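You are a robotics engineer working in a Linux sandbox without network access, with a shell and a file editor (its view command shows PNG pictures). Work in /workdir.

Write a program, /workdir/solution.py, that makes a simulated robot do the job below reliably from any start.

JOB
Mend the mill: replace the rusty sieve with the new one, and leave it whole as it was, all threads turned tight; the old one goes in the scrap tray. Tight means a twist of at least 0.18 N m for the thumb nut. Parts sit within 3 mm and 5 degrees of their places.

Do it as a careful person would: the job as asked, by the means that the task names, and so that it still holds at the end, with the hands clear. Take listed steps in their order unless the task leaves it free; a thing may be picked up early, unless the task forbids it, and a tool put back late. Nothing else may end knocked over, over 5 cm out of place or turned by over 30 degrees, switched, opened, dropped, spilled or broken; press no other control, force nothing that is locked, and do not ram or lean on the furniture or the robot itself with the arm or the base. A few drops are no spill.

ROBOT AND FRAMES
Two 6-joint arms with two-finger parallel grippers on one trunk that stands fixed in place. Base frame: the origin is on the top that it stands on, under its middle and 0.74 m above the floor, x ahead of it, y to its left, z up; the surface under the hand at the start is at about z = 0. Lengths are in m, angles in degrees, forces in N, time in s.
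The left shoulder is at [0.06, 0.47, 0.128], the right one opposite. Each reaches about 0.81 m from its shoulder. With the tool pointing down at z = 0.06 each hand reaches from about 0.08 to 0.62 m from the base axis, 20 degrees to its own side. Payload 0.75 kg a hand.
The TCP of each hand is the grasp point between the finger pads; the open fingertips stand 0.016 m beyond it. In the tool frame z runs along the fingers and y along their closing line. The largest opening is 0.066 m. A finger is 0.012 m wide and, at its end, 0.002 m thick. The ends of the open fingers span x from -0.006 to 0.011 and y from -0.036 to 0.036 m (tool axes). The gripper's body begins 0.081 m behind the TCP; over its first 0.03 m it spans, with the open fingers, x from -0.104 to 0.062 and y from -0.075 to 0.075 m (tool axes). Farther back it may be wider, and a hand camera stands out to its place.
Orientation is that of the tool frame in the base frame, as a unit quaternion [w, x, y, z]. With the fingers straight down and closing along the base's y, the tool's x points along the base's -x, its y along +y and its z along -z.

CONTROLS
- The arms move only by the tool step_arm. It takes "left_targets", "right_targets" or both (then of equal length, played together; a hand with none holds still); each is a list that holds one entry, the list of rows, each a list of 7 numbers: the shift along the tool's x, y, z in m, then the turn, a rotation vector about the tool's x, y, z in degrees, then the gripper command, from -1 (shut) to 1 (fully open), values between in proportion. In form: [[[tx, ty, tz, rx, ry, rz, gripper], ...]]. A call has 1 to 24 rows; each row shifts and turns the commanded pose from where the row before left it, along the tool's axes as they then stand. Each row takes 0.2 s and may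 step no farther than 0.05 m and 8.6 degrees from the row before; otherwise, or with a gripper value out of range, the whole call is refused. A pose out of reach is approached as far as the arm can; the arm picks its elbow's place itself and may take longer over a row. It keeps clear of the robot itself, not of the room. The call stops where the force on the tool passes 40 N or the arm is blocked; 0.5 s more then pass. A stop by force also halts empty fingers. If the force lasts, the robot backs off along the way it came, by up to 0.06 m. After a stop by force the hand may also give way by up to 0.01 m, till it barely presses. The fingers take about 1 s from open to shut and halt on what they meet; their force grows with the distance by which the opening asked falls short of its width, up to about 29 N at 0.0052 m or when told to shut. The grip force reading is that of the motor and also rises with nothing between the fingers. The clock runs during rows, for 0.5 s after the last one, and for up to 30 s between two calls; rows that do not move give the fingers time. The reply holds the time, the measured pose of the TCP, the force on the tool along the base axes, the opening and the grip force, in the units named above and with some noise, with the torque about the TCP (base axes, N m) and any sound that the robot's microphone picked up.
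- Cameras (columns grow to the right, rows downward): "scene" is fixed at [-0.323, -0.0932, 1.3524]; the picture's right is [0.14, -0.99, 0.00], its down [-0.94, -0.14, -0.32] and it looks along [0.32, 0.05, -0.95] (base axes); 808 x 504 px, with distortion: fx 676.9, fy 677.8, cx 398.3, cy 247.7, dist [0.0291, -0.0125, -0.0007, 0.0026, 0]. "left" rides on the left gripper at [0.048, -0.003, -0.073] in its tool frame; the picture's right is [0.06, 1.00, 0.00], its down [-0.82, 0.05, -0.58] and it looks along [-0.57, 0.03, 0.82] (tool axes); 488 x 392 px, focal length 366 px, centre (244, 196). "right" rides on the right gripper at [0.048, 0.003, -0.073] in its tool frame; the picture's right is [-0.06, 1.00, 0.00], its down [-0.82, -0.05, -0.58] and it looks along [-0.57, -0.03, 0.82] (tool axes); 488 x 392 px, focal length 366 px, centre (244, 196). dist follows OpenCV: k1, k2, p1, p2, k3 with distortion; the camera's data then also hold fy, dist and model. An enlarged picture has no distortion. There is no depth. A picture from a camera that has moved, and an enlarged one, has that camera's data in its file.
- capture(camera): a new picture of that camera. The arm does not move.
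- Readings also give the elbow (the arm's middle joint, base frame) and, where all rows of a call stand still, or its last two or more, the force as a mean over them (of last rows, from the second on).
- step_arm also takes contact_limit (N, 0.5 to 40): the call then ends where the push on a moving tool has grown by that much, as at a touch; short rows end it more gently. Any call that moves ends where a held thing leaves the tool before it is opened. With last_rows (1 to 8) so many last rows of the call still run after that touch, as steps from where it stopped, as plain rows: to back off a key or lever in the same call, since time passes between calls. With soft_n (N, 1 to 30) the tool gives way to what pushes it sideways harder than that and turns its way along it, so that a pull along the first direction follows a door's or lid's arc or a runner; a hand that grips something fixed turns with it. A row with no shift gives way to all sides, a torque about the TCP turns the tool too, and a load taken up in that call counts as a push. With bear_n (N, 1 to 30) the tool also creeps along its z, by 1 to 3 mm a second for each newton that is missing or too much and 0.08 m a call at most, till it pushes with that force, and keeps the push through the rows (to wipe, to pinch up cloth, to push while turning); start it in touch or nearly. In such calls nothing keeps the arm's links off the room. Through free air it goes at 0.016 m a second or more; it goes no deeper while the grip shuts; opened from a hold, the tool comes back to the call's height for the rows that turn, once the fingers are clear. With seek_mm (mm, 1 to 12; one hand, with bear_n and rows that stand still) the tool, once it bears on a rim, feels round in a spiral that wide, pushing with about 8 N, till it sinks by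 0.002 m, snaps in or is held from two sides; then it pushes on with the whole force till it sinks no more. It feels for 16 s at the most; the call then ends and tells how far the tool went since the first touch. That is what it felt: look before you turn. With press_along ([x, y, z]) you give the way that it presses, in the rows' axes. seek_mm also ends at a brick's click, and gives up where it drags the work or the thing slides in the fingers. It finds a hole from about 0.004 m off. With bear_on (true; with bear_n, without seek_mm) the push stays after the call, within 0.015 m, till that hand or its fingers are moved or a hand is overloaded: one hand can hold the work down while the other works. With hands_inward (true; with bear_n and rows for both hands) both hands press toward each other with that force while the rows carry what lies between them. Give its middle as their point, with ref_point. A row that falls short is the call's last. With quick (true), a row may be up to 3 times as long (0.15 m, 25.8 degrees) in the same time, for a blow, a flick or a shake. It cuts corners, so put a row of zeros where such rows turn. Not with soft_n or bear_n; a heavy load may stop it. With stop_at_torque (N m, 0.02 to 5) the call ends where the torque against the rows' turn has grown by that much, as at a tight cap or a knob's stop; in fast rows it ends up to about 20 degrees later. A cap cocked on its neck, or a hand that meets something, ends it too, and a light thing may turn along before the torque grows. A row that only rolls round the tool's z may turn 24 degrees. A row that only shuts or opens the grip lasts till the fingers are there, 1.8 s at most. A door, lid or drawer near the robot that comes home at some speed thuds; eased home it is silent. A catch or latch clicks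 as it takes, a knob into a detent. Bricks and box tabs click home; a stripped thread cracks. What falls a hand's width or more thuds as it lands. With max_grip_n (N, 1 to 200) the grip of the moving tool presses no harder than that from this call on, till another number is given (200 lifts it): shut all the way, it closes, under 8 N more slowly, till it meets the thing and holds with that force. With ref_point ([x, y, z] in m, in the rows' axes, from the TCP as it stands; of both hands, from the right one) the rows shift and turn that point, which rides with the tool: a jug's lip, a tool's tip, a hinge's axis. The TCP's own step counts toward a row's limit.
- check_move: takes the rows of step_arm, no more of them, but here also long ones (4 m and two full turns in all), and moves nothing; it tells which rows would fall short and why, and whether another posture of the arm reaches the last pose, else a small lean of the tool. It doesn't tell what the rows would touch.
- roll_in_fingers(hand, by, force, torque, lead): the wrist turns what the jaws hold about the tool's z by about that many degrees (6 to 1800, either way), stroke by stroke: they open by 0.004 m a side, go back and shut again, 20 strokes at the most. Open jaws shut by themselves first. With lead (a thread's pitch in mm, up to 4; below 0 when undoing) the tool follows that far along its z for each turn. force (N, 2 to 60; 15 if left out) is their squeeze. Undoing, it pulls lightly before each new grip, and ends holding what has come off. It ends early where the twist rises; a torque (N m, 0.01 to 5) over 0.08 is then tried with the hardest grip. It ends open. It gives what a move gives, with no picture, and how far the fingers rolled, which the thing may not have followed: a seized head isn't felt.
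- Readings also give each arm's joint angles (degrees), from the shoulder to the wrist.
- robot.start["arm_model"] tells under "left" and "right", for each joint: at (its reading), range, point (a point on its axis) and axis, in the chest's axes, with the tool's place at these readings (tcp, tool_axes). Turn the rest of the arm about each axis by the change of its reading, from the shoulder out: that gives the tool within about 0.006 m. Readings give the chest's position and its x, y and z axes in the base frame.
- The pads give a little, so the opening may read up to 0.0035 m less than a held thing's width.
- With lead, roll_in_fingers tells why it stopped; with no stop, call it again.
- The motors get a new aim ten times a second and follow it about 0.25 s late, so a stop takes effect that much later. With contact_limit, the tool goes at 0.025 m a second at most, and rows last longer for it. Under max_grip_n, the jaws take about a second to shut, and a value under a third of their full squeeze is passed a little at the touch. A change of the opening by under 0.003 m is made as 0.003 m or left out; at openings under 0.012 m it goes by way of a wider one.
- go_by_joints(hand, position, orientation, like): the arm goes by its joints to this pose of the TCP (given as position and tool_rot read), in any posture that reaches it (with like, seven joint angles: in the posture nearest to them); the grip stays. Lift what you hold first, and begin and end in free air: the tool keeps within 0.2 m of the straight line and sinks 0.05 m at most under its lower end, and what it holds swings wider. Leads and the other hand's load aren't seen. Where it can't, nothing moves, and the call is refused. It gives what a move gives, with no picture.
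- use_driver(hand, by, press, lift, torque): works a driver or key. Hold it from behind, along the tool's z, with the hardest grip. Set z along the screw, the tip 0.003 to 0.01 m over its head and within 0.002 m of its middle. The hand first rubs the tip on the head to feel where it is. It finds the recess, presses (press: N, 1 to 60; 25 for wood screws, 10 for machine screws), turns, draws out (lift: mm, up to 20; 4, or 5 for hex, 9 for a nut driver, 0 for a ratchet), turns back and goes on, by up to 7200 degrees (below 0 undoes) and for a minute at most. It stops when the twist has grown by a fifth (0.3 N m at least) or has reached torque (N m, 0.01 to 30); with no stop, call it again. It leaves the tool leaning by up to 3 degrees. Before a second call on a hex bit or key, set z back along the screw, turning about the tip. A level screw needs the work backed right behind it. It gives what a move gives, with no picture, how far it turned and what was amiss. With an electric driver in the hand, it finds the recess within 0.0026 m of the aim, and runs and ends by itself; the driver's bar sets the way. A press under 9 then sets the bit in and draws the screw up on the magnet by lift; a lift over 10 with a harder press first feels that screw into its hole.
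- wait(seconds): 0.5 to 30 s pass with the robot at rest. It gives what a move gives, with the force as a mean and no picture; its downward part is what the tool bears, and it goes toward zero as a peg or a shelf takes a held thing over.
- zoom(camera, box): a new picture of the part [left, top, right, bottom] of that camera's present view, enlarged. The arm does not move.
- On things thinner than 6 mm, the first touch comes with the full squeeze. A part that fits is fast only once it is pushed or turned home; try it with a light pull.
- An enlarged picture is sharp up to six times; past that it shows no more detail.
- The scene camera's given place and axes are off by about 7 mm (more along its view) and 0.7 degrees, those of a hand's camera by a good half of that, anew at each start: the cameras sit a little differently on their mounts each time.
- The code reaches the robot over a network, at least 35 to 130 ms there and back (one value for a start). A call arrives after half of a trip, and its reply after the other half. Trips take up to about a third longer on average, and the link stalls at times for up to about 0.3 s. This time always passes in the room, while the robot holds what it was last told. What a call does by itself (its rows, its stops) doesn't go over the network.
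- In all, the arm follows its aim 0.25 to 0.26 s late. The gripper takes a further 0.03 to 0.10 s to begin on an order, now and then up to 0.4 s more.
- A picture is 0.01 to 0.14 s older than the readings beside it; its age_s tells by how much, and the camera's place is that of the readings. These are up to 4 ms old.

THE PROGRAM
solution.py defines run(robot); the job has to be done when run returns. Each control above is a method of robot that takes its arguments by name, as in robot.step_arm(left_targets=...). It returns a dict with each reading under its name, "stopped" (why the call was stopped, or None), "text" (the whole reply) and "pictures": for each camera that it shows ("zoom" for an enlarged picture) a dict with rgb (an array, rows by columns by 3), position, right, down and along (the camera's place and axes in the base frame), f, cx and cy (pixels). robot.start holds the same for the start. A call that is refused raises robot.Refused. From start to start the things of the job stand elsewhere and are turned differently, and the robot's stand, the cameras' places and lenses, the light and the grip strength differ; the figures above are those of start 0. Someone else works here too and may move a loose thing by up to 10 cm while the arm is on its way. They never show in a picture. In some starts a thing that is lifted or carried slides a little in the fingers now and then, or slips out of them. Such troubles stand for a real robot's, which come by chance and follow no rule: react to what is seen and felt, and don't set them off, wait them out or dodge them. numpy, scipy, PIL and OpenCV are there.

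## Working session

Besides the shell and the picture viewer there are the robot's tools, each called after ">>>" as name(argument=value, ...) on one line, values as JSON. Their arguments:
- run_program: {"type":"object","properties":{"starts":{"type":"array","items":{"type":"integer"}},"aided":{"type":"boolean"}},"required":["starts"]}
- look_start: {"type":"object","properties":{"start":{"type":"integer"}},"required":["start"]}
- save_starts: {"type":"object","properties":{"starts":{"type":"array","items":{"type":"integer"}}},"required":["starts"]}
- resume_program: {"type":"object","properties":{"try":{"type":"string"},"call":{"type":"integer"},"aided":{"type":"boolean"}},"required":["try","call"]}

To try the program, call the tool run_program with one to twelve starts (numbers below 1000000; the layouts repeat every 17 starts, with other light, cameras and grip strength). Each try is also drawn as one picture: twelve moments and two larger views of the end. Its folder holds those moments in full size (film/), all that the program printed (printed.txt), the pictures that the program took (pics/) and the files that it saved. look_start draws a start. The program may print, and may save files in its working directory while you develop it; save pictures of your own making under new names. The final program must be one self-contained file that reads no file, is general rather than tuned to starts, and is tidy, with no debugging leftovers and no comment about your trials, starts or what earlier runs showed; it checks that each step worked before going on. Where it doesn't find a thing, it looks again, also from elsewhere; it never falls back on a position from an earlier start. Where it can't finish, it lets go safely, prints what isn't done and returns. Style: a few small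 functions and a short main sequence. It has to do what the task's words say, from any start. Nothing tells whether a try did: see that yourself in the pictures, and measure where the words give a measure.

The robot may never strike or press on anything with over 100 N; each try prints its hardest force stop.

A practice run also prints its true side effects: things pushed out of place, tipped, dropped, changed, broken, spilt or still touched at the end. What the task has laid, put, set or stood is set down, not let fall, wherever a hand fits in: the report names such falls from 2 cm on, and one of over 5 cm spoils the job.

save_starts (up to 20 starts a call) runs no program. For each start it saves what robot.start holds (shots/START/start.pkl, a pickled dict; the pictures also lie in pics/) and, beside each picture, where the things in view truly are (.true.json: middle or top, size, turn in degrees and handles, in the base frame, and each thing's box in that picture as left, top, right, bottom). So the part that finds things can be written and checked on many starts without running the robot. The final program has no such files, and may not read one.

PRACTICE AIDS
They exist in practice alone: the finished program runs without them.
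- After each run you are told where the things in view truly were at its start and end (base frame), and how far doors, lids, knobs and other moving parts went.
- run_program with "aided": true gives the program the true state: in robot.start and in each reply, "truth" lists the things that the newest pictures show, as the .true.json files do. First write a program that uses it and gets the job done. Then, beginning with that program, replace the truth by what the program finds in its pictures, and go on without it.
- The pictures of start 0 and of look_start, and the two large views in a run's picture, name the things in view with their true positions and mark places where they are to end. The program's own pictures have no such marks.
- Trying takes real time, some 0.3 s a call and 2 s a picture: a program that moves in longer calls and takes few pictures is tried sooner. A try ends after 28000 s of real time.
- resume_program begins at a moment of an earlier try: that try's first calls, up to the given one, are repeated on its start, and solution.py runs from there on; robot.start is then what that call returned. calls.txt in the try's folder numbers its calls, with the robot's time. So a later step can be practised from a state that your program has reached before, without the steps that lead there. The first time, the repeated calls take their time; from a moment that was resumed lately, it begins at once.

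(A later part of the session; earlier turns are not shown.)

```bash
cd /workdir && cat src/d_arm.py
```

```text
# ---------------------------------------------------------------- arms

CLEAR_LEVEL = 0.185  # at this height the hand and its load pass over the mill
FINGERTIP = 0.016
REACH = 0.7


def finger_corners(width, side):
    """The end of a finger as the hand's camera sees it, in the tool frame."""
    corners = np.array([[0.0121, 0.0104, -0.004], [0.0087, 0, FINGERTIP],
                        [-0.0018, 0, FINGERTIP], [-0.0089, 0.0019, -0.004]])
    return (corners + [0, width / 2, 0]) * [1, side, 1]


class Arm:
    """One arm, with three poses: as commanded (aim), as read, and as it truly is."""

    def __init__(self, robot, name):
        self.robot, self.name = robot, name
        self.model = robot.start["arm_model"][name]
        self.shoulder = np.add(self.model["point"][1], robot.start["chest position"]) * FLAT
        self.side = np.sign(self.shoulder[1])
        self.offsets, self.surveyed, self.table = np.zeros(6), False, 0.0
        self.grip, self.lean = 1.0, 0.0
        self.held = self.held_width = None
        self.held_place = self.held_axes = None  # the held part's pose in the tool frame
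        self.note(robot.start)
        self.aim_place, self.aim_axes = self.place, self.axes
        view = View(robot.start["pictures"][name])
        self.camera_axes = self.axes.T @ view.axes
        self.camera = self.camera_given = self.axes.T @ (view.eye - self.place)

    def note(self, reply):
        def read(key):
            return np.array(reply[f"{self.name}_{key}"])

        self.width, self.joints = read("gripper_width"), read("joint angles")
        self.load = np.r_[read("contact_force"), read("ft_torque")]
        self.push, self.twist = self.load[2], self.load[5]
        self.read_place = read("position")
        self.read_axes = Rotation.from_quat(np.roll(read("tool_rot"), -1)).as_matrix()

    def jacobian(self):
        """The tool's shift and turn for each radian of each joint."""
        frame, origin, axes, points = np.eye(3), np.zeros(3), [], []
        for k, (low, high) in enumerate(self.model["range"]):
            if low < high:
                axis, point = np.array(self.model["axis"][k]), np.array(self.model["point"][k])
                axes.append(frame @ axis)
                points.append(frame @ point + origin)
                frame = frame @ turn(axis * (self.joints[k] - self.model["at"][k]))
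                origin = points[-1] - frame @ point
        levers = frame @ self.model["tcp"] + origin - np.array(points)
        return np.hstack([np.cross(axes, levers), axes]).T

    @property
    def place(self):
        return self.read_place + self.jacobian()[:3] @ self.offsets

    @property
    def axes(self):
        return turn(np.degrees(self.jacobian()[3:] @ self.offsets)) @ self.read_axes

    @property
    def heading(self):
        return bearing(-self.axes[:, 0])

    def play(self, rows, **limits):
        """Run rows of shifts and turns; tell why they were stopped, or None."""
        for first in range(0, len(rows), 24):
            batch = [[*map(float, row), self.grip] for row in rows[first:first + 24]]
            reply = self.robot.step_arm(**{f"{self.name}_targets": [batch]}, **limits)
            self.note(reply)
            if reply["stopped"]:
                self.aim_place, self.aim_axes = self.read_place, self.read_axes
            else:
                for row in batch:
                    self.aim_place = self.aim_place + self.aim_axes @ row[:3]
                    self.aim_axes = self.aim_axes @ turn(row[3:6])
            if self.held and self.width < self.held_width - 0.006:
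                lost, self.held = self.held, None
                raise Failed(f"the {lost.name} slipped from the fingers")
            if reply["stopped"]:
                return reply["stopped"]
        return None

    def shift(self, way, spin=(0, 0, 0), step=0.03):
        """Shift and turn the aim, along and about the base axes."""
        spin = self.aim_axes.T @ spin
        count = int(np.ceil(max(np.linalg.norm(way) / step, np.linalg.norm(spin) / 8.5, 1)))
        return self.play([np.r_[(self.aim_axes @ turn(spin * k / count)).T @ way, spin] / count
                          for k in range(count)])

    def joint_turns(self, way, spin):
        return np.linalg.lstsq(self.jacobian(), np.r_[way, np.radians(spin)], rcond=0.005)[0]

    def turns_to(self, place, axes):
        return self.joint_turns(place - self.read_place, turn_of(axes @ self.read_axes.T))

    def friction(self):
        """How far the aim of each joint has to lead before the joint follows."""
        return np.radians([0.15, 2.5 * span(self.read_place - self.shoulder), 0.43, 0.19, 0.25, 0.2])

    def reckon_aim(self, old_place, old_axes, most):
        """Correct the record of the aim: a joint that has turned freely trails it by its friction."""
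        went, friction = -self.turns_to(old_place, old_axes), self.friction()
        lead = np.clip(self.turns_to(self.aim_place, self.aim_axes), -most * friction, most * friction)
        turned = abs(went) > 0.004 + 0.25 * np.linalg.norm(self.read_place - old_place)
        gap = self.jacobian() @ np.where(turned, np.sign(went) * friction, lead)
        self.aim_place = self.read_place + gap[:3]
        self.aim_axes = turn(np.degrees(gap[3:])) @ self.read_axes

    def move(self, place, axes):
        """Go straight to about this pose through free air."""
        for _ in range(2):
            way = place - self.place + self.read_place - self.aim_place
            spin = turn_of(self.read_axes @ self.axes.T @ axes @ self.aim_axes.T)
            before = self.read_place, self.read_axes
            if self.shift(way, spin):
                raise Failed(f"the {self.name} arm met something")
            self.reckon_aim(*before, most=1)
            if np.linalg.norm(place - self.place) < 0.015 and np.linalg.norm(turn_of(axes.T @ self.axes)) < 2.5:
                return

    def travel(self, place, heading, lean=None):
        """Go up, across and down to this pose. The hand turns by way of the front."""
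        lean = self.lean if lean is None else lean
        if self.place[2] < CLEAR_LEVEL - 0.025:
            self.move(self.place * FLAT + CLEAR_LEVEL * UP, self.axes)
        above = place * FLAT + max(place[2], CLEAR_LEVEL) * UP
        if abs(heading - self.heading) > 150:
            self.move((self.place + above) / 2, attitude((heading + self.heading) / 2, lean))
        self.move(above, attitude(heading, lean))
        if place[2] < CLEAR_LEVEL:
            self.move(place, attitude(heading, lean))

    def rest(self):
        place = self.shoulder + [0.22, 0, 0.22]
        if np.linalg.norm(place - self.place) > 0.03:
            self.travel(place, -40 * self.side, 0)

    def bear(self, depth):
        """Aim this far below the tool; beyond the joints' friction, a millimetre is a newton."""
        self.shift((self.read_place[2] - self.aim_place[2] - depth) * UP)

    def relax(self):
        self.shift(self.read_place - self.aim_place, turn_of(self.read_axes @ self.aim_axes.T))

    def creep(self, goal, axes, rise):
        """A step up or down that steers toward the goal and allows for the joints' friction."""
        way = np.clip(0.8 * (goal - self.place) * FLAT, -0.004, 0.004) + rise * UP
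        spin = turn_of(axes @ self.axes.T)
        turns = self.joint_turns(way, spin - np.clip(spin, -0.6, 0.6))
        lead = np.sign(turns) * self.turns_to(self.aim_place, self.aim_axes)
        slack = np.clip(0.7 * self.friction() - lead, 0, 1.5 * abs(turns))
        step = self.jacobian() @ (turns + np.sign(turns) * slack)
        before = self.read_place, self.read_axes
        stopped = self.shift(step[:3], np.degrees(step[3:]), step=0.005)
        if self.push < 10:
            self.reckon_aim(*before, most=3)
        return stopped

    def rise(self, height):
        """Go straight up."""
        goal, axes = self.place + height * UP, self.axes
        for _ in range(20):
            left = goal[2] - self.place[2]
            if left < 0.003:
                return
            if self.creep(goal, axes, min(left + 0.001, 0.012)):
                break
        raise Failed(f"the {self.name} arm is held back")

    def sink(self, goal, axes, beyond=0.0):
        """Go down to the goal in ever shorter steps, and that far beyond it, or till a touch."""
        for _ in range(30):
            level = self.place[2]
            left = level - goal[2]
            if left + beyond < 0.0008:
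                return
            step = min(np.clip(left / 2, 0.002, 0.012), left + beyond)
            if self.creep(goal, axes, -step) or (self.push > 15 and level - self.place[2] < 0.4 * step):
                return

    def settle(self, goal, axes):
        """Come exactly to a goal in free air, below the hand or close to it."""
        self.sink(goal, axes)
        for attempt in range(12):
            way = goal - self.place
            if span(way) < 0.0007 + 0.00007 * attempt and abs(way[2]) < 0.0012 + 0.0001 * attempt:
                return
            if self.push > 20 or self.creep(goal, axes, np.clip(0.8 * way[2], -0.002, 0.01)):
                break
        raise Failed(f"the {self.name} hand does not get to its place")

    def jaws(self, width):
        grip = float(np.clip(width / 0.033 - 1, -1, 1))
        if grip != self.grip:
            self.grip = grip
            self.play([np.zeros(6)])

    def roll(self, angle, step=22.5, **limits):
        """Roll about the fingers; above zero is clockwise as seen from above."""
        count = int(np.ceil(abs(angle) / step))
        return self.play([[0, 0, 0, 0, 0, angle / count]] * count, **limits)

    def look(self, masked=True):
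        """A picture from the hand's camera, less the fingers."""
        view = View(self.robot.capture(camera=self.name)["pictures"][self.name])
        self.read_axes = Rotation.from_matrix(view.axes @ self.camera_axes.T).as_matrix()
        self.read_place = view.eye - self.read_axes @ self.camera_given
        place, axes = self.place, self.axes
        view.eye, view.axes = place + axes @ self.camera, axes @ self.camera_axes
        view.surveyed = self.surveyed
        for side in (-1, 1) if masked else ():
            upper, tip, heel, lower = view.project(place + finger_corners(self.width, side) @ axes.T)
            upper, lower = tip + 4 * (upper - tip), heel + 4 * (lower - heel)
            view.hide([upper, tip, heel, lower, [upper[0], lower[1]]])
        return view

    def look_past(self):
        """A picture less the fingers and what they hold."""
        view = self.look()
        if self.held:
            body = np.vstack([circle(self.held.girth, level) for level in (0, self.held.face)])[:, :3]
            view.hide(view.project(self.place + (self.held_place + body @ self.held_axes.T) @ self.axes.T))
        return view

    def find_camera(self):
        """Correct the camera's place on the hand by where it sees the fingertips."""
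        outline = []
        for side, kind in ((-1, DARKER), (1, LIGHTER)):
            corners = finger_corners(self.width, side)
            outline += [line(start, end, kind) for start, end in zip(corners, corners[1:])]
        view = self.look(masked=False)
        fit = fit_outline(view, np.vstack(outline), self.place, self.axes,
                          np.array([0.004, 0.004, 0.004, 0.2, 0.2, 0.4]), (30, 20, 10, 5, 3, 2))
        if fit.quality > 0.8:
            tips = np.array([0.003, 0, FINGERTIP])
            self.camera = self.camera + tips - self.axes.T @ (fit.place + fit.axes @ tips - self.place)
        return fit.quality > 0.8

    def compass(self):
        """Headings in which the camera sees all the table that this arm reaches."""
        return np.arange(-105, 50, 25) * self.side

    def look_toward(self, heading):
        self.travel(self.shoulder + 0.22 * toward(heading) + 0.3 * UP, heading, -12)
        self.jaws(0.066)
        return self.look()

    def headings(self, place):
        """The least and the greatest heading that the hand can have at a place."""
        return np.clip(bearing(place - self.shoulder) + np.array([-155, 155]), -90, 90)

    def heading_for(self, place, back=0.0):
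        """The easiest heading with which the hand, that far short of a place, clears the robot."""
        def cost(heading):
            hand = place - back * toward(heading)
            nose = hand + 0.1 * toward(heading)
            return (abs(heading - bearing(place - self.shoulder)) / 3000 + max(0.14 - span(nose), 0)
                    + max(0.21 - span(hand - self.shoulder), 0))

        return min(range(-90, 91, 5), key=cost)
```

```bash
cd /workdir && sed -n 1,330p src/e_steps.py
```

```text
# ---------------------------------------------------------------- finding things

ASTRAY, ON_TABLE, ON_POST, FITTED = range(4)


class Bench:
    """The two arms and what is known of the things on the table."""

    def __init__(self, robot):
        self.robot = robot
        self.arms = [Arm(robot, name) for name in ("left", "right")]
        self.fitter, self.carrier = self.arms  # the arm at the mill and that at the tray
        self.places = {}
        self.states = {part: ON_TABLE if part is NEW_SIEVE else ON_POST for part in BODIES}
        self.threaded = True  # whether the nut may hold on to the post
        self.scene_error = np.zeros(3)
        self.ground = self.room = None  # points of the table and the bare space round each
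        self.handle = self.knob_home = None  # bearings of the mill's handle and the crank's knob

    def nearest(self, place):
        return min(self.fitter, self.carrier, key=lambda arm: span(place - arm.shoulder))

    def is_mounted(self, thing):
        return self.states.get(thing) in (ON_POST, FITTED)

    def scene(self, corners):
        """The scene camera's picture of this part of the table."""
        wide = View(self.robot.start["pictures"]["scene"])
        points = np.array([[x, y, z] for x in corners[:, 0] for y in corners[:, 1] for z in (0, 0.1)])
        pixels = np.clip(wide.project(points), 0, wide.clear.shape[::-1]).astype(int)
        box = pixels.min(axis=0).tolist() + pixels.max(axis=0).tolist()
        view = View(self.robot.zoom(camera="scene", box=box)["pictures"]["zoom"])
        view.eye = view.eye - self.scene_error
        return view

    def outlooks(self, place=None):
        """Pictures of the table: the scene camera's, near a place first, then those of the hands."""
        tiles = [square(np.array([0.2, y]), 0.3) for y in (0, -0.35, 0.35)]
        for corners in tiles if place is None else [square(place, 0.22)] + tiles:
            self.clear()
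            yield self.scene(corners)
        for arm in dict.fromkeys([self.carrier, self.fitter]):
            for heading in arm.compass():
                self.clear(but=arm)
                yield arm.look_toward(heading)

    def clear(self, but=None):
        for arm in self.arms:
            if arm is not but:
                arm.rest()


def sightings(bench, thing):
    """Where a thing may be: where it was last, then wherever a picture shows its like."""
    last = bench.places.get(thing)
    if last is not None:
        yield last * FLAT
    for view in bench.outlooks(last):
        fit = find_in(view, thing, 0.0)
        if fit:
            yield (fit.place + thing.face * fit.axes[:, 2]) * FLAT
    raise Failed(f"the {thing.name} was not found")


def look_at(arm, thing, place, height, ahead):
    """Look for a thing near a place, with the camera that high over it and that far short of it."""
    heading = arm.heading_for(place, ahead - 0.048)
    arm.travel(place * FLAT - (ahead - 0.048) * toward(heading) + (thing.face + height - 0.073) * UP, heading, 0)
    arm.jaws(0.066)
    return find_in(arm.look(), thing, arm.table, square(place, 0.13 + thing.radius))


def locate(bench, arm, thing):
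    """Find a thing from high up and then measure it from near by."""
    height = 0.14 + 1.4 * thing.radius
    for guess in sightings(bench, thing):
        if span(guess - arm.shoulder) > REACH:
            continue
        bench.clear(but=arm)
        fit = look_at(arm, thing, guess, 0.28, 0.156)
        if fit and (thing.radius < 0.08 or span(fit.place - guess) > 0.03):
            guess = fit.place
            fit = look_at(arm, thing, guess, height, thing.radius + 0.25 * height)
        if fit and span(fit.place - guess) < 0.03:
            bench.places[thing] = fit.place + thing.face * (fit.axes[:, 2] - UP)
            return bench.places[thing]


def survey(bench, arm):
    """Fit the offsets of the arm's joints so that all views show the mill level and in one place."""
    arm.offsets, arm.surveyed = np.zeros(6), False
    place = locate(bench, arm, MILL) * FLAT
    ahead = bearing(place - arm.shoulder)
    terms = [np.diag(1 / np.r_[np.radians([1, 1, 1.5, 2.5, 2.5, 2.5]), np.inf, np.inf, 0.002])]
    values = [np.zeros(9)]
    for swing, lean, back, level in ((0, 0, 0.1, 0.22), (0, 15, 0.13, 0.19), (45, 0, 0.08, 0.2),
                                     (85, 0, 0.05, 0.19), (0, 0, 0.06, 0.19), (0, 0, 0.03, 0.17)):
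        heading = ahead + swing * arm.side
        hand = place - back * toward(heading) + level * UP
        hand -= max(span(hand - arm.shoulder) - 0.52, 0) * toward(ahead)
        arm.travel(hand, heading, lean)
        view = arm.look()
        fit = max(filter(None, [fit_thing(view, MILL, place, rise=0.005, lean=3),
                                find_in(view, MILL, place[2], square(place, 0.2))]),
                  key=lambda fit: fit.quality)
        if fit.quality < 0.62:
            continue
        top, slopes = fit.place + 0.07 * fit.axes[:, 2], arm.jacobian()
        shifts = slopes[:3] + np.cross(slopes[3:].T, top - arm.place).T
        terms += [np.c_[shifts, -np.eye(3)] / 0.0006, np.c_[slopes[3:5], np.zeros((2, 3))] / 0.003,
                  np.c_[slopes[:3], np.zeros((3, 3))] / 0.02]
        values += [(shifts @ arm.offsets - top + 0.07 * UP) / 0.0006,
                   (slopes[3:5] @ arm.offsets + np.cross(fit.axes[:, 2], UP)[:2]) / 0.003, np.zeros(3)]
        answer = np.linalg.lstsq(np.vstack(terms), np.concatenate(values), rcond=None)[0]
        arm.offsets, place = answer[:6], answer[6:]
    if len(terms) < 12 or np.std(np.vstack(terms) @ answer - np.concatenate(values)) > 1.8:
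        raise Failed(f"the {arm.name} camera's views of the mill disagree")
    arm.surveyed, arm.table, bench.places[MILL] = True, place[2], place


def mill_stands(bench, arm):
    """Whether the mill under the hand stands as it did; if enough shows, it is measured anew."""
    fit = fit_thing(arm.look_past(), MILL, bench.places[MILL] * FLAT + arm.table * UP, rise=0.002, lean=0.3)
    if fit.quality < 0.35 or fit.place[2] > arm.table + 0.006:
        return False
    if fit.seen > 0.2:
        bench.places[MILL] = fit.place + MILL.face * (fit.axes[:, 2] - UP)
    return True


def stands_at(arm, part, foot, play=0.004):
    """Whether the hand's camera sees the part standing at this place."""
    view = arm.look()
    fit = fit_thing(view, part, foot, rise=0.003)
    return (fit.quality > part.quality and span(fit.place - foot) < 2 * play and fit.place[2] < foot[2] + play
            and view.share(part.colour, fit.place + part.face * UP, part.radius - 0.0035) > 0.3)


def handle_bearing(bench):
    """Which way the mill's handle points in the scene camera's picture, or None."""
    bench.clear()
    corners = square(bench.places[MILL], 0.26)
    view = bench.scene(corners)
    mill = find_in(view, MILL, 0.0, corners)
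    return mill and red_bearing(view, mill.place + MILL.face * mill.axes[:, 2], 0.19, 0.001)


def knob_bearing(arm, foot):
    """Which way the knob of the crank at this place points."""
    heading = arm.heading_for(foot, 0.1)
    for back in (0.11, 0.06, 0.16):
        arm.travel(foot - back * toward(heading) + 0.24 * UP, heading, 0)
        arm.jaws(0.066)
        knob = red_bearing(arm.look(), foot + 0.08 * UP, 0.07, 0.00036)
        if knob is not None:
            return knob
    raise Failed("the crank's knob is not in view")


def map_room(bench):
    """See where the table is bare, with nothing over it."""
    cell, levels = 0.005, (0.0, 0.08)
    free = [False for _ in levels]
    for view in bench.outlooks():
        for k, level in enumerate(levels):
            points, tones, clear = view.plan(WORKSPACE, level, cell)
            free[k] = free[k] | np.pad((clear & is_table(*cv2.split(tones)))[2:-2, 2:-2], 2)
    low, high = (cv2.distanceTransform(cv2.medianBlur(np.uint8(f), 3), cv2.DIST_L2, 5) for f in free)
    bench.ground, bench.room = points * FLAT, np.minimum(cell * low + 0.02, cell * high + 0.01)


def free_spot(bench, arm, part, enough=0.2):
    """A bare place on the table for a part, in easy reach and apart from the other things."""
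    room = bench.room * (abs(span(bench.ground - arm.shoulder) - 0.35) < 0.1) * (bench.ground[..., 0] > 0.1)
    for other, place in bench.places.items():
        if other is not part and not bench.is_mounted(other):
            room = np.minimum(room, span(bench.ground - place) - (0.085 if other is CRANK else other.radius))
    merit = np.minimum(room, enough) - 0.05 * span(bench.ground - bench.places[MILL])
    best = np.unravel_index(merit.argmax(), merit.shape)
    if room[best] < (0.05 if part in (NUT, COLLAR) else 0.075):
        raise Failed(f"there is no room for the {part.name}")
    return bench.ground[best] + arm.table * UP


# ---------------------------------------------------------------- handling parts

def rest_level(part):
    """How high the part's foot is when it lies loose on the post."""
    return POST_TOP - 0.0015 if part is NUT else part.seat


def grip_place(part, foot, heading):
    """Where the tool has to be to hold a part in the middle of the pads; the nut, on its axis."""
    return foot + (part.top - part.depth + FINGERTIP) * UP + (part is not NUT) * 0.0025 * toward(heading)


def grip(arm, part):
    arm.jaws(0)
    if abs(arm.width + 0.0015 - part.width) > 0.003:
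        raise Failed(f"the fingers missed the {part.name}")


def let_go(arm):
    arm.held = None
    arm.relax()
    arm.jaws(arm.width + 0.019)
    arm.rise(0.025)


def take_hold(bench, arm, part, foot, heading):
    """Look at a standing part once more from just above it, and grip it."""
    arm.jaws(part.width + 0.018)
    arm.travel(grip_place(part, foot, heading) + 0.03 * UP, heading)
    fit = fit_thing(arm.look(), part, foot)
    if fit.quality < part.quality:
        raise Failed(f"the {part.name} is not where it was")
    bench.places[part] = fit.place
    arm.settle(grip_place(part, fit.place, heading), attitude(heading, arm.lean))
    grip(arm, part)


def pick(bench, arm, part):
    """Find a part, on the post or on the table, grip it and lift it clear."""
    mounted, bench.states[part] = bench.is_mounted(part), ASTRAY
    if mounted and part is NUT and bench.threaded:
        unscrew(bench, arm)
    foot = locate(bench, arm, MILL) + rest_level(part) * UP if mounted else locate(bench, arm, part)
    heading, yaw = arm.heading_for(foot), 0
    if part is CRANK:
        yaw = knob_bearing(arm, foot)
        heading = yaw + np.clip(bench.knob_home, *arm.headings(bench.places[MILL])) - bench.knob_home
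        heading = np.clip(wrap(heading if abs(wrap(heading)) < 100 else heading + 180), *arm.headings(foot))
    take_hold(bench, arm, part, foot, heading)
    low, axes = arm.place, arm.axes
    arm.held, arm.held_width = part, arm.width
    arm.held_place, arm.held_axes = axes.T @ (bench.places[part] - low) * [1, 0, 1], axes.T @ turn(yaw * UP)
    arm.rise(0.012 + mounted * (POST_TOP - rest_level(part)))
    bench.threaded = mounted and not mill_stands(bench, arm)
    if bench.threaded:
        arm.sink(low, axes)
        let_go(arm)
        raise Failed(f"the mill comes up with the {part.name}")


def check_hold(arm):
    """Measure how the part sits in the fingers."""
    part = arm.held
    fit = fit_thing(arm.look(), part, arm.place + arm.axes @ arm.held_place, arm.axes @ arm.held_axes,
                    rise=0.003, lean=2)
    if fit.quality < part.quality or tilt(fit.axes.T @ arm.axes @ arm.held_axes) > 5:
        raise Failed(f"the {part.name} has shifted in the fingers")
    arm.held_place = arm.axes.T @ (fit.place - arm.place)


def set_down(bench, arm, foot, lean):
    """Stand the held part on a level place. A hand that leans far does so toward the table's end."""
    part = arm.held
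    heading = arm.heading_for(foot) if abs(lean) < 20 else -90 * arm.side * np.sign(lean)
    axes = attitude(heading, lean)
    goal = foot - axes @ arm.held_place
    arm.travel(goal + 0.045 * UP, heading, lean)
    bench.places[part] = foot
    arm.sink(goal, axes, beyond=0.005)
    let_go(arm)


def slip_on(bench, arm, heading):
    """Lower the held part over the post till it sits."""
    part, axes = arm.held, attitude(heading, arm.lean)
    arm.travel(bench.places[MILL] - axes @ arm.held_place + (POST_TOP + 0.03) * UP, heading)
    check_hold(arm)
    if not mill_stands(bench, arm):
        raise Failed("the mill is not where it was")
    middle = bench.places[MILL] - axes @ arm.held_place
    for count in range(12):
        goal = middle + 0.001 * np.sqrt(count) * toward(137.5 * count)
        arm.settle(goal + (POST_TOP + 0.004) * UP, axes)
        arm.sink(goal + (POST_TOP - 0.004) * UP, axes)
        if arm.push < 15:
            arm.sink(goal + rest_level(part) * UP, axes, beyond=0.004)
        if abs(arm.place[2] - goal[2] - rest_level(part)) < 0.004:
            return
        arm.rise(goal[2] + POST_TOP + 0.01 - arm.place[2])
        check_hold(arm)
        middle = bench.places[MILL] - axes @ arm.held_place
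    raise Failed(f"the {part.name} does not go down the post")


def aim_crank(bench, arm, foot, heading):
    """Turn the crank on the post till its knob points as it did at first."""
    for _ in range(3):
        error = wrap(knob_bearing(arm, foot) - bench.knob_home)
        if abs(error) < 2.5:
            return
        take_hold(bench, arm, CRANK, foot, heading)
        arm.roll(error)
        let_go(arm)


# ---------------------------------------------------------------- the nut

TIGHT = 0.38  # N m as read, which includes the wrist's friction


def meet_nut(bench, arm, heading, level):
    """Bring the open fingers round the nut, which is about that high; tell how high it is."""
    if abs(arm.heading - heading) > 10 or span(arm.place - bench.places[MILL]) > 0.01:
        mill = locate(bench, arm, MILL)
        arm.jaws(NUT.width + 0.014)
        arm.travel(grip_place(NUT, mill + level * UP, heading) + 0.03 * UP, heading)
    nut = fit_thing(arm.look(), NUT, bench.places[MILL] + level * UP, rise=0.003)
    if nut.quality < NUT.quality:
        raise Failed("the thumb nut is not on the post")
    top = nut.place + NUT.top * nut.axes[:, 2]
    bench.places[MILL] = top * FLAT + bench.places[MILL] * UP
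    goal = grip_place(NUT, top - NUT.top * UP, heading)
    if span(goal - arm.place) > 0.0013 or abs(goal[2] - arm.place[2]) > 0.003:
        arm.settle(goal, attitude(heading))
    return top[2] - NUT.top - bench.places[MILL][2]


def stroke(arm, work):
    """Grip the nut, do the work on it, open and roll back."""
    start = arm.heading
    grip(arm, NUT)
    outcome = work()
    arm.relax()
    arm.jaws(NUT.width + 0.014)
    arm.roll(arm.heading - start)
    return outcome
```

```bash
cd /workdir && sed -n 331,800p src/e_steps.py
```

```text
def unscrew(bench, arm):
    """Turn the nut left till it is at the post's end and rises no more."""
    def work():
        arm.bear(0.009)
        arm.roll(arm.heading - last)

    levels = [NUT.seat + 0.003]
    first, last = arm.headings(bench.places[MILL])
    for _ in range(26):
        levels.append(meet_nut(bench, arm, first, levels[-1]))
        if len(levels) > 4 and levels[-1] > POST_TOP - 0.004 and levels[-1] - levels[-4] < 0.0009:
            arm.rise(0.025)
            return
        stroke(arm, work)
    raise Failed("the thumb nut does not come off")


def turn_home(arm, last):
    """Turn the nut right, bearing on it so that the mill stays put; tell whether it got tight."""
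    arm.bear(0.011)
    arm.roll(arm.heading - last, step=12, stop_at_torque=0.15)
    for _ in range(int((arm.heading - last) / 4)):
        arm.bear(0.013)
        arm.roll(4)
        if arm.twist > TIGHT:
            return True
    return False


def tighten(bench, arm):
    """Screw down the nut that the hand has set on the post."""
    arm.held, bench.threaded, levels = None, True, [rest_level(NUT)]
    last, first = arm.headings(bench.places[MILL])
    while not stroke(arm, lambda: turn_home(arm, last)):
        levels.append(meet_nut(bench, arm, first, levels[-1]))
        if len(levels) > 5 and levels[-1] > levels[-6] - 0.001:
            raise Failed("the thumb nut does not take the thread")
    arm.rise(0.025)


# ---------------------------------------------------------------- mishaps

def landing_places(bench, part):
    """Where a part may have fallen: where it was last, in the mill, or where its colour shows."""
    last = bench.places.get(part, bench.places[MILL])
    yield from (last, bench.places[MILL])
    for view in bench.outlooks(last):
        yield from (fit.place for fit in [find_in(view, part, 0.0)] if fit)
        for patch in silhouettes(view, BODIES[part], WORKSPACE):
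            middle = patch.mean(axis=0)
            if view.share(is_ground, middle, span(patch - middle).max() + 0.008) > 0.3:
                yield middle


def measure_fallen(arm, body, place):
    """The middle and the axis of a body that lies near this place, from four sides; or None."""
    choices = []
    for heading in np.linspace(*arm.headings(place), 4):
        arm.travel(place * FLAT - 0.05 * toward(heading) + 0.22 * UP, heading, 0)
        view = arm.look()
        found = silhouettes(view, body, square(place, 0.16))
        found.sort(key=lambda patch: span(patch.mean(axis=0) - place))
        choices.append([touching_planes(view, patch) for patch in found[:2]] + [np.zeros((0, 4))])
    fits = [fit_body(planes, body) for planes in map(np.vstack, product(*choices)) if len(planes) > 24]
    touches, middle, axis = max(fits, key=lambda fit: fit[0], default=(0, place, UP))
    return (middle, axis) if touches > 36 and 0 < middle[2] - arm.table < 0.19 else None


def stand_up(bench, arm, part, middle, axis):
    """Grip a fallen part across its axis, swing it upright and stand it on the table."""
    body, spot = BODIES[part], free_spot(bench, arm, part)
    aside = middle - bench.places[MILL]
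    way = aside if span(axis) < 0.2 or (part in (NUT, COLLAR) and span(aside) < MILL.radius) else axis
    heading = np.clip(wrap(2 * bearing(way)) / 2, *arm.headings(middle))
    slant = np.degrees(np.arctan2(-axis @ toward(heading), axis[2]))
    lean = np.clip(slant, -20, 20)
    last_lean = np.clip(lean - slant, -body.swing, body.swing)
    pinch, axes = np.array([0.0025, 0, FINGERTIP - body.depth]), attitude(heading, lean)
    arm.jaws(part.width + 0.018)
    arm.travel(middle - axes @ pinch + 0.06 * UP, heading, lean)
    arm.sink(middle - axes @ pinch, axes)
    arm.relax()
    arm.jaws(0)
    if arm.width < 0.008:
        raise Failed(f"the fingers missed the {part.name}")
    arm.held, arm.held_width = part, arm.width
    arm.held_place = pinch - body.level * attitude(0, last_lean)[2]
    arm.rise(0.03)
    for place in (middle, spot):
        arm.move(place * FLAT + (CLEAR_LEVEL + body.level) * UP, axes)
    set_down(bench, arm, spot, last_lean)


def retrieve(bench, part):
    """Look for a part that has gone astray. Note where it stands, or go a step toward standing it up."""
    mill, visited = locate(bench, bench.fitter, MILL), []
    if stands_at(bench.fitter, part, mill + rest_level(part) * UP, play=0.013):
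        bench.states[part] = ON_POST
        return
    for place in landing_places(bench, part):
        arm = bench.nearest(place)
        if span(place - arm.shoulder) > REACH or any(span(place - other) < 0.04 for other in visited):
            continue
        visited.append(place)
        bench.clear(but=arm)
        fit = span(place - mill) > 0.05 and look_at(arm, part, place, 0.28, 0.156)
        if fit:
            bench.places[part], bench.states[part] = fit.place, ON_TABLE
            return
        pose = measure_fallen(arm, BODIES[part], place)
        if pose and span(pose[0] - mill) < MILL.radius and bench.is_mounted(CRANK):
            break
        if pose:
            stand_up(bench, arm, part, *(measure_fallen(arm, BODIES[part], pose[0]) or pose))
            return
    if not bench.is_mounted(CRANK):
        raise Failed(f"the {part.name} was not found")
    take_apart(bench)


def back_off(bench):
    """Set down whatever a hand holds, and take the hands away."""
    for arm in bench.arms:
        if arm.held:
            arm.rise(0.05)
            set_down(bench, arm, free_spot(bench, arm, arm.held), arm.lean)
        elif arm.place[2] < CLEAR_LEVEL - 0.025:
            let_go(arm)
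    bench.clear()


def recover(bench):
    """After a mishap, see to it that each part is on the post or stands on the table."""
    back_off(bench)
    for _ in range(6):
        strays = [part for part, state in bench.states.items() if state == ASTRAY]
        if not strays:
            return
        retrieve(bench, strays[0])
    raise Failed(f"the {strays[0].name} cannot be stood up")


# ---------------------------------------------------------------- the job

def get_ready(bench):
    """Find the things, and learn how the arms and their cameras truly stand."""
    bench.clear()
    for arm in bench.arms:
        if not (arm.find_camera() or any(arm.look_toward(way) and arm.find_camera() for way in arm.compass())):
            raise Failed(f"the {arm.name} camera does not see the fingers")
    for thing in (NEW_SIEVE, TRAY, MILL):
        bench.places[thing] = next(sightings(bench, thing))
    rough, bench.handle = bench.places[MILL], handle_bearing(bench)
    fitter, carrier = bench.fitter, bench.carrier = bench.nearest(rough), bench.nearest(bench.places[NEW_SIEVE])
    if carrier is not fitter:
        survey(bench, carrier)
        carrier.lean = float(np.clip(200 * (span(bench.places[MILL] - carrier.shoulder) - 0.5), 0, 17))
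    survey(bench, fitter)
    bench.scene_error += rough - bench.places[MILL] * FLAT
    bench.knob_home = knob_bearing(fitter, bench.places[MILL] + CRANK.seat * UP)
    map_room(bench)


def take_apart(bench):
    arm = bench.fitter
    for part in filter(bench.is_mounted, (NUT, COLLAR, CRANK)):
        spot = free_spot(bench, arm, part, 0.13 if part is CRANK else 0.09)
        pick(bench, arm, part)
        set_down(bench, arm, spot, arm.lean)
        if not stands_at(arm, part, spot):
            raise Failed(f"the {part.name} does not stand where it was set down")
        bench.states[part] = ON_TABLE


def scrap_sieve(bench):
    arm = bench.carrier
    if not bench.is_mounted(OLD_SIEVE) and bench.nearest(bench.places[OLD_SIEVE]) is not arm:
        put_on(bench, OLD_SIEVE)  # the hands pass it on by way of the post
    tray = locate(bench, arm, TRAY)
    pick(bench, arm, OLD_SIEVE)
    set_down(bench, arm, tray + 0.004 * UP, arm.lean)
    if span(locate(bench, arm, OLD_SIEVE) - locate(bench, arm, TRAY)) > 0.02:
        raise Failed("the rusty sieve is not in the tray")
    bench.states[OLD_SIEVE] = ON_TABLE


def put_on(bench, part):
    """Fetch a part and seat it on the post; the nut is turned tight."""
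    arm = bench.nearest(bench.places[part]) if part in (OLD_SIEVE, NEW_SIEVE) else bench.fitter
    handle = handle_bearing(bench) if part is CRANK else None
    if None not in (handle, bench.handle):
        bench.knob_home, bench.handle = wrap(bench.knob_home + handle - bench.handle), handle
    mill = locate(bench, arm, MILL)
    heading = arm.headings(mill)[1] if part is NUT else arm.heading_for(mill)
    if part in (OLD_SIEVE, NEW_SIEVE):
        arm.travel(grip_place(part, mill + (POST_TOP + 0.02) * UP, heading), heading)
        mill_stands(bench, arm)  # measured now, as the sieve will hide it
    pick(bench, arm, part)
    if part is CRANK:
        knob = bearing(attitude(0) @ arm.held_axes[:, 0])
        heading = np.clip(wrap(bench.knob_home - knob), *arm.headings(mill) + [-5, 5])
    slip_on(bench, arm, heading)
    if part is NUT:
        tighten(bench, arm)
    else:
        let_go(arm)
    seat = bench.places[MILL] * FLAT + (arm.table + part.seat) * UP
    if not stands_at(arm, part, seat):
        raise Failed(f"the {part.name} does not sit in its place")
    if part is CRANK:
        aim_crank(bench, arm, seat, heading)
    bench.states[part] = FITTED


def put_together(bench):
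    for part in (NEW_SIEVE, CRANK, COLLAR, NUT):
        if bench.states[part] != FITTED:
            put_on(bench, part)


def attempt(bench, *steps):
    """Do the steps, and tell whether they worked."""
    try:
        for step in steps:
            step(bench)
    except (Failed, bench.robot.Refused) as mishap:
        print(f"Mishap: {mishap}.")
        return False
    return True


STEPS = [
    ("find the things", get_ready),
    ("take off the thumb nut, the collar and the crank", take_apart),
    ("put the rusty sieve in the scrap tray", scrap_sieve),
    ("put the mill together with the new sieve and tighten the nut", put_together),
    ("take the hands away", Bench.clear),
]


def run(robot):
    bench = Bench(robot)
    for done, (_, step) in enumerate(STEPS):
        if not (attempt(bench, step) or any(attempt(bench, recover, step) for _ in range(8))):
            attempt(bench, back_off)
            print("Not done: " + "; ".join(name for name, _ in STEPS[done:]) + ".")
            return
    print("The mill is mended.")
```

```bash
cd /workdir && cat dev/harness.py dev/build.sh dev/off.py dev/seg.py; cat dev/sub.py; ls runs | tail -30
```

```text
# ======== harness
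import pickle, traceback, functools, inspect
np.set_printoptions(precision=1, suppress=True, linewidth=250)
LOG=[]; STATE=dict(t=0,n=0,depth=0,truth=None,tag='')
def fmt(x):
    if isinstance(x,Thing): return x.name
    if isinstance(x,Arm): return x.name
    if isinstance(x,(Bench,View)) or callable(x): return ''
    if isinstance(x,Fit): return 'Fit(%s tilt %.1f q %.2f seen %.2f)'%(x.place*1e3,tilt(x.axes),x.quality,x.seen)
    if isinstance(x,np.ndarray): return str(x*1e3) if x.shape==(3,) else ''
    if isinstance(x,Body): return [k.name for k,b in BODIES.items() if b is x][0]
    if isinstance(x,tuple): return ' '.join(map(fmt,x))
    if isinstance(x,float): return '%.4g'%x
    return str(x)
def say(*a): print('%6.1f #%d'%(STATE['t'],STATE['n']),'. '*STATE['depth']+' '.join(str(x) for x in a if str(x)))
def traced(f,enter=True,extra=None):
    @functools.wraps(f)
    def g(*a,**k):
        head=f.__name__+' '+' '.join(s for s in map(fmt,a) if s); old=STATE['tag']
        if enter: say('>',head); STATE['tag']=head
        STATE['depth']+=1
        try: r=f(*a,**k)
        except Failed as e:
            if not getattr(e,'told',0): e.told=1; say('FAILED',e)
            raise
        finally: STATE['depth']-=1; STATE['tag']=old
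        if r is not None or not enter or extra: say('<',head,'=',fmt(r),extra(r,*a) if extra else '')
        return r
    return g
TN={'mill':'food mill bowl','crank':'paddle crank'}
def true_of(r,view,thing,*a):
    LOG[-1].setdefault('fits',[]).append((thing.name,r and (r.place,r.axes,r.quality)))
    t={t['name']:t for t in STATE['truth'] or []}.get(TN.get(thing.name,thing.name))
    return 'pic %d'%(len(LOG)-1)+(' true %s yaw %s tilt %s'%(np.int32(np.round(np.r_[t['centre'][:2],t['foot_top_z'][0]]*1e3)),t['yaw'],t['tilt']) if t else '')
for _n in 'locate survey mill_stands handle_bearing knob_bearing pick set_down slip_on unscrew tighten get_ready free_spot stands_at take_apart scrap_sieve put_on back_off retrieve measure_fallen stand_up aim_crank map_room'.split():
    if _n in globals(): globals()[_n]=traced(globals()[_n])
meet_nut=traced(meet_nut,False)
STEPS=[(n,globals().get(f.__name__,f),*r) for n,f,*r in STEPS]
check_hold=(lambda f:lambda arm:(lambda old,r:say('hold',old*1e3,'->',arm.held_place*1e3,'w',arm.width,'tilt',turn_of(arm.axes@arm.held_axes@turn(-bearing((arm.axes@arm.held_axes)[:,0])*UP))) or r)(arm.held_place,f(arm)))(check_hold)
_fit=fit_thing
def fit_thing(*a,**k): return _fit(*a,**k) if inspect.stack(0)[1].function=='find_in' else traced(_fit,False,true_of)(*a,**k)
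find_in=traced(find_in,False,true_of)
Arm.find_camera=traced(Arm.find_camera,False,lambda r,a:fmt(a.camera-a.camera_given))
H=[]
_creep=Arm.creep
def creep(s,goal,*a,**k):
    r=_creep(s,goal,*a,**k); H.append('%.1f,%.1f,%.1f|%.0f,%.0f'%(*((s.place-goal)*1e3),(s.read_place[2]-s.aim_place[2])*1e3,s.push)); return r
Arm.creep=creep
def hist(*a):
    s=' '.join(H); H.clear(); return s
Arm.sink=traced(Arm.sink,False,hist); Arm.rise=traced(Arm.rise,False,hist)
Arm.roll=traced(Arm.roll,False,lambda r,a,*x:'twist %.2f push %.0f w %.4f'%(a.twist,a.push,a.width))
_look=Arm.look
def look(s,*a,**k):
    v=_look(s,*a,**k); LOG[-1].update(h=s.name,eye=v.eye,axes=v.axes,p=s.place,R=s.axes,w=float(s.width),surveyed=s.surveyed); return v
Arm.look=look
_mf=measure_fallen
def measure_fallen(arm,body,place):
    r=_mf(arm,body,place); th=[k for k,b in BODIES.items() if b is body][0]
    for e in LOG[-4:]: e['body']=(th.name,r,place)
    t=[t for e in LOG[-4:] for t in e['truth'] or [] if t['name']==TN.get(th.name,th.name)]
    say('  pics',len(LOG)-4,'..',t and {k:t[-1][k] for k in ('centre','yaw','tilt')})
    return r
DROP=dict(left=None,open=0,done=set(),width=0)
_pick=pick
def pick(bench,arm,part):
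    key=part.name,bench.is_mounted(part); DROP['left']=None
    if key not in DROP['done'] and RNG.random()<CHANCE.get(key,0):
        DROP.update(left=RNG.uniform(*(RANGE[part] if key[1] else (0.08,0.45))),arm=arm); say('PLAN DROP',key,DROP['left'])
    DROP['done'].add(key)
    return _pick(bench,arm,part)
def inject(k):
    arm=DROP.get('arm')
    if not arm or not arm.held or arm.name+'_targets' not in k: return
    for row in k[arm.name+'_targets'][0]:
        if DROP['left'] is not None:
            DROP['left']-=np.linalg.norm(row[:3])
            if DROP['left']<0: DROP.update(left=None,open=1); say('INJECTED DROP',arm.held.name)
        if DROP['open']: row[6]=(arm.held_width+0.01)/0.033-1
class Spy:
    def __init__(s,robot): s.r=robot; s.start=robot.start; s.Refused=robot.Refused
    def __getattr__(s,n):
        def call(**k):
            if n=='step_arm': inject(k)
            r=getattr(s.r,n)(**k); STATE['n']+=1
            if DROP['open']:
                DROP['open']=0; r=s.r.step_arm(**{DROP['arm'].name+'_targets':[[[0]*6+[-1]]]}); STATE['n']+=1
            STATE['t']=r.get('time_s',STATE['t'])
            for p in (r.get('pictures') or {}).values():
                STATE['truth']=r.get('truth'); LOG.append(dict(tag=STATE['tag'],h='scene',pic=p,eye=np.array(p['position']),axes=np.array([p[k] for k in ('right','down','along')]).T,truth=r.get('truth'),n=STATE['n']))
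            if n not in ('capture','zoom'):
                x=[l[:170] for l in r['text'].split('\n') if not l.lstrip().startswith(('left','right','chest','time_s','stops so')) and 'joints allow' not in l]
                if x: say('NOTE',x)
            return r
        return call
THINGS={t.name:t for t in (MILL,TRAY,*BODIES)}
class Dump(pickle.Pickler):
    def persistent_id(s,o): return o.name if isinstance(o,Thing) else 'robot' if isinstance(o,Spy) else o.__name__ if o is Bench or o is Arm else None
class Load(pickle.Unpickler):
    def persistent_load(s,k): return dict(THINGS,robot=STATE['spy'],Bench=Bench,Arm=Arm)[k]
def snapshot(bench):
    with open('state_%d.pkl'%STATE['n'],'wb') as f: Dump(f).dump((bench,bench.robot.start,STATE['n'],STATE['step']))
_attempt=attempt
def attempt(bench,*steps):
    STATE['step']=([f for _,f in STEPS]+[back_off]).index(steps[-1]); snapshot(bench); say('ATTEMPT',STATE['step'],len(steps))
    STATE['tries']=STATE.get('tries',0)+(len(steps)>1)
    if STATE['tries']>MAXTRIES or len(LOG)>MAXPICS or STATE['step']>LASTSTEP: raise SystemExit
    return _attempt(bench,*steps)
_run=run
def run(robot):
    global RNG
    spy=STATE['spy']=Spy(robot); RNG=np.random.default_rng(SEED+int(abs(robot.start['left_position'][1])*1e4))
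    try:
        if RESUME:
            bench,spy.start,STATE['n'],k=Load(open(RESUME,'rb')).load(); FIX(bench)
            for _,step in STEPS[k:]:
                if not any(attempt(bench,recover,step) for _ in range(8)): break
        else: _run(spy)
        say('END')
    except SystemExit: say('CUT SHORT')
    except Exception: say('CRASH',traceback.format_exc()[-700:])
    finally: pickle.dump(LOG,open('log.pkl','wb')); print(' '*3000)
FIX=lambda b:0
CHANCE,SEED,RESUME,MAXTRIES,MAXPICS,LASTSTEP={},0,None,7,260,9
RANGE={NUT:(0.1,0.13),COLLAR:(0.12,0.15),CRANK:(0.12,0.17),OLD_SIEVE:(0.15,0.19),NEW_SIEVE:(0.15,0.19)}
cd /workdir; cat src/[a-e]_*.py > solution.py; [ "$1" = final ] || { cat dev/harness.py; echo "$1"; } >> solution.py; python3 -c "import solution" && rm -rf __pycache__; date
import pickle,json,glob,cv2,numpy as np
np.set_printoptions(precision=2,suppress=True,linewidth=220)
for f in sorted(glob.glob('/workdir/src/[a-c]_*.py')): exec(open(f).read())
def scene(s):
    d=pickle.load(open('/workdir/shots/%d/start.pkl'%s,'rb'))['pictures']['scene']
    K=np.array([[d['f'],0,d['cx']],[0,d['fy'],d['cy']],[0,0,1]]); d=dict(d); d['rgb']=cv2.undistort(d['rgb'],K,np.array(d['dist'],float))
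    t=json.load(open(glob.glob('/workdir/shots/%d/pics/*scene.true.json'%s)[0]))
    t=[v for v in t.values() if isinstance(v,list)][0]
    v=View(d); v.rgb=d['rgb']; return v,{x['name']:x for x in t}
def corners(width,side): return np.array([[0.0121,0.0104,-0.004],[0.0087,0,0.016],[-0.0018,0,0.016],[-0.0089,0.0019,-0.004]])*[1,side,1]+[0,side*width/2,0]
def hand(e):
    v=View(e['pic']); v.rgb=e['pic']['rgb']; v.eye,v.axes=e['eye'],e['axes']
    if e['h']!='scene':
      for side in (-1,1):
        U,A,B,L=v.project(e['p']+corners(e['w'],side)@e['R'].T); U=A+(U-A)*4; L=B+(L-B)*4
        cv2.fillPoly(v.clear,[np.int32([U,A,B,L,[U[0],L[1]]])],0)
      v.clear=cv2.erode(v.clear,np.ones((7,7)))
    return v
def log(r): return pickle.load(open('/workdir/runs/%s/log.pkl'%r,'rb'))
def draw(view,O,p,R,k=1,im=None,col=(0,255,0)):
    if im is None: im=cv2.resize(view.rgb[:,:,::-1],None,fx=k,fy=k,interpolation=cv2.INTER_CUBIC)
    for u in view.project(p+O[:,:3]@R.T):
        u=np.round((u+.5)*k-.5).astype(int)
        if 0<=u[0]<im.shape[1] and 0<=u[1]<im.shape[0]: cv2.circle(im,tuple(map(int,u)),1 if k>1 else 0,col,-1)
    return im
def grid(ims,cols,name='/workdir/dev/m.png'):
    ims=list(ims)
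    while len(ims)%cols: ims.append(0*ims[0])
    cv2.imwrite(name,np.vstack([np.hstack(ims[i:i+cols]) for i in range(0,len(ims),cols)]))
exec(open('/workdir/dev/off.py').read())
def morph(image, operation, size):
    return cv2.morphologyEx(np.float32(image), operation, cv2.getStructuringElement(cv2.MORPH_ELLIPSE, (size, size)))
def k1(grey, yellow, red):
    edged = morph(np.log(grey + 1)+red, cv2.MORPH_GRADIENT, 3) > 0.1
    dark = (grey < 42) | (edged & (grey < 120) & (yellow < 0.15) & (red < 0.12))
    return morph(morph(cv2.medianBlur(np.uint8(dark),5), cv2.MORPH_CLOSE, 11), cv2.MORPH_OPEN, 13) > 0
def k2(grey, yellow, red):
    edged = morph(np.log(grey + 1)+red, cv2.MORPH_BLACKHAT, 37) > 0.3
    dark = edged&((grey < 45) | ((yellow < 0.12) & (red < 0.1)))
    return morph(morph(cv2.medianBlur(np.uint8(dark),5), cv2.MORPH_CLOSE, 9), cv2.MORPH_OPEN, 13) > 0
ims=[]; L=log('021_start20'); L2=log('019_start18');L3=log('019_start30')
def tn(e): return np.array([t for t in e['truth'] if t['name']=='thumb nut'][0]['centre'])
E=[L[i] for i in (8,9,10,135,137,138,141,143)]+[e for l in (L2,L3) for e in l if e['tag'].startswith('locate') and 'nut' in e['tag']][:2]
for f in (None,k1,k2):
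  for e in E:
    v=hand(e); c=tn(e); pts,t,cl=v.plan(square(c,0.1),c[2],0.001)
    if f is None: im=cv2.remap(v.rgb[:,:,::-1],np.float32(v.project(pts)),None,1); im=np.uint8(255*(im/255.)**.6)
    else:
        m=cv2.medianBlur(np.uint8(f(*cv2.split(t))&cl),7)>0; im=np.dstack([np.uint8(np.clip(t[...,0]*1.3,0,255))]*3); im[m,1]=160
    ims.append(cv2.resize(im[60:140,60:140],(150,150)))
grid(ims,10); top=cv2.imread('dev/m.png'); ims=[]
for r in ('020_start0','020_start8','020_start20'):
    L=log(r); free=[False,False]
    for e in L:
        if e['tag'].startswith('map_room'):
            for k,level in enumerate((0,0.08)):
                p,t,c=hand(e).plan(WORKSPACE,level,0.005); free[k]=free[k]|np.pad((c&is_table(*cv2.split(t)))[2:-2,2:-2],2)
    lo,hi=(cv2.distanceTransform(cv2.medianBlur(np.uint8(f),3),cv2.DIST_L2,5) for f in free); room=np.minimum(.005*lo+.02,.005*hi+.01)
    im=np.uint8(np.dstack([free[0]*120,free[1]*120,(room>0.08)*120+(room>0.13)*130])); im[(np.arange(260)-130)%20==0]//=2; im[:,::20]//=2
    ims.append(cv2.resize(im.transpose(1,0,2)[::-1,::-1],(500,308)))
cv2.imwrite('dev/m.png',np.vstack([top,np.hstack(ims)]))
def sub(p,pairs):
    s=open(p).read()
    for a,b in pairs:
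        if isinstance(a,tuple):
            i=s.index(a[0]); j=s.index(a[1],i) if a[1] else len(s); s=s[:i]+b+s[j:]
        else:
            assert s.count(a)==1,(p,a,s.count(a)); s=s.replace(a,b)
    open(p,'w').write(s)
017_start8
018_start0
018_start1
018_start10
018_start11
018_start12
018_start14
018_start15
018_start2
018_start5
018_start6
018_start8
018_start9
019_start17
019_start18
019_start19
019_start20
019_start21
019_start22
019_start23
019_start24
019_start25
019_start30
019_start31
019_start33
020_start0
020_start2
020_start20
020_start8
021_start20
```

```bash
cd /workdir && cat dev/sum.py dev/rec.sh dev/show.py; python3 dev/sum.py 019 | cut -c1-200 | head -60; python3 dev/sum.py 018 | cut -c1-200 | head -40
```

```text
import sys,glob,re,itertools
for d in sorted(glob.glob('runs/%s_start*'%sys.argv[1]),key=lambda d:int(d.split('start')[1])):
    L=open(d+'/printed.txt').read().split('\n')
    M=[l[:70] for l in L if re.match('Mishap|Cannot|Not done|The mill',l) or re.search('CRASH|CUT|INJECTED',l)]
    M=[re.sub(r'.*#(\d+)[ .]*INJECTED DROP',r'#\1 INJ',l).replace(' slipped from the fingers',' slip') for l in M]
    print(d[5:],'; '.join('%s%s'%(k.replace('Mishap: ',''),' x%d'%n if n>1 else '') for k,n in ((k,len(list(g))) for k,g in itertools.groupby(M))))
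# recovery digest
grep -E 'INJ|FAILED|NOTE|> retrieve|< measure_f|  pics|> stand_up|CRASH|CUT' runs/$1/printed.txt | sed -E 's/(\. )+//; s/; the commanded pose.*//; s/ +/ /g; s/measure_fallen (left|right)/mf/' | cut -c1-${2:-150}
# usage: show.py cols scale run:idx ...   (draws logged fits)
import sys
exec(open('/workdir/dev/off.py').read())
TH={t.name:t for t in (MILL,TRAY,NUT,COLLAR,CRANK,OLD_SIEVE,NEW_SIEVE)}
cols,k=int(sys.argv[1]),float(sys.argv[2]); ims=[]; C={}
for a in sys.argv[3:]:
    r,ii=a.split(':'); r=r.replace('_','_start'); L=C.setdefault(r,None) or log(r); C[r]=L
    for i in map(int,ii.split(',')):
        e=L[i]; v=hand(e); kk=k*488/v.rgb.shape[1]
        im=cv2.resize(v.rgb[:,:,::-1],None,fx=kk,fy=kk,interpolation=cv2.INTER_CUBIC if kk>1 else cv2.INTER_AREA); txt=''
        for n,f in e.get('fits',[]):
            if f and n in TH and TH[n].outline is not None: draw(v,TH[n].outline[::2],f[0],f[1],kk,im)
            txt+=' %s'%(f and round(f[2],2))
        if e.get('body') and e['body'][1]:
            b=BODIES[TH[e['body'][0]]]; m,a=e['body'][1]; R=Rotation.align_vectors([a],[UP])[0].as_matrix()
            draw(v,np.vstack([circle(r,z,count=30) for r,z in b.profile]),m,R,kk,im)
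        cv2.putText(im,'%s:%d %s%s'%(r[9:],i,e['tag'][:24],txt),(3,14),0,0.5,(0,255,0),1)
        o=np.zeros((int(392*k),int(488*k),3),np.uint8); h,w=min(o.shape[0],im.shape[0]),min(o.shape[1],im.shape[1]); o[:h,:w]=im[:h,:w]; ims.append(o)
grid(ims,cols)
019_start17 The mill is mended.
019_start18 The mill is mended.
019_start19 The mill is mended.
019_start20 the crank slip.; the crank was not found. x3; Not done: take off the crank; put the rusty sieve in the scrap tray; p
019_start21 the new sieve slip.; the crank slip.; The mill is mended.
019_start22 The mill is mended.
019_start23 the rusty sieve was not found.; the scrap tray was not found. x3; Not done: put the rusty sieve in the scrap tray; put on the new sieve;
019_start24 The mill is mended.
019_start25 The mill is mended.
019_start30 the crank slip.; the new sieve slip.; the crank cannot be made out in the fingers.; Cannot back off: the crank cannot be made out in the fingers.; Not done: put on the crank; put on the br
019_start31 The mill is mended.
019_start33 the crank slip.; The mill is mended.
018_start0 the crank is not where it was.; the crank cannot be made out from near by. x3; Not done: take off the crank; put the rusty sieve in the scrap tray; p
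018_start1 the mill is not where it was. x4; Not done: put on the crank; put on the brass collar; put on the thumb 
018_start2 the brass collar slip.; the brass collar cannot be made out from near by.; the brass collar was not found.; the brass collar cannot be made out from near by.; Not done: take off the brass c
018_start5 the crank is not where it was.; the crank cannot be made out from near by. x3; Not done: take off the crank; put the rusty sieve in the scrap tray; p
018_start6 the crank is not where it was.; the crank's knob is not in view.; the crank cannot be made out from near by. x2; Not done: take off the crank; put the rusty sieve in the scrap tray; p
018_start8 the crank is not where it was.; the crank's knob is not in view. x2; the crank cannot be made out from near by.; Not done: take off the crank; put the rusty sieve in the scrap tray; p
018_start9 the mill is not where it was. x4; Not done: put on the crank; put on the brass collar; put on the thumb 
018_start10 the crank cannot be made out from near by. x4; Not done: put on the crank; put on the brass collar; put on the thumb 
018_start11 the crank is not where it was.; the crank cannot be made out from near by.; the crank's knob is not in view.; the crank cannot be made out from near by.; Not done: take off the crank; put 
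018_start12 the crank cannot be made out from near by. x2; the mill is not where it was. x2; Not done: put on the crank; put on the brass collar; put on the thumb 
018_start14 the crank is not where it was.; the crank cannot be made out from near by. x3; Not done: take off the crank; put the rusty sieve in the scrap tray; p
018_start15 the crank is not where it was.; the crank cannot be made out from near by. x3; Not done: take off the crank; put the rusty sieve in the scrap tray; p
```

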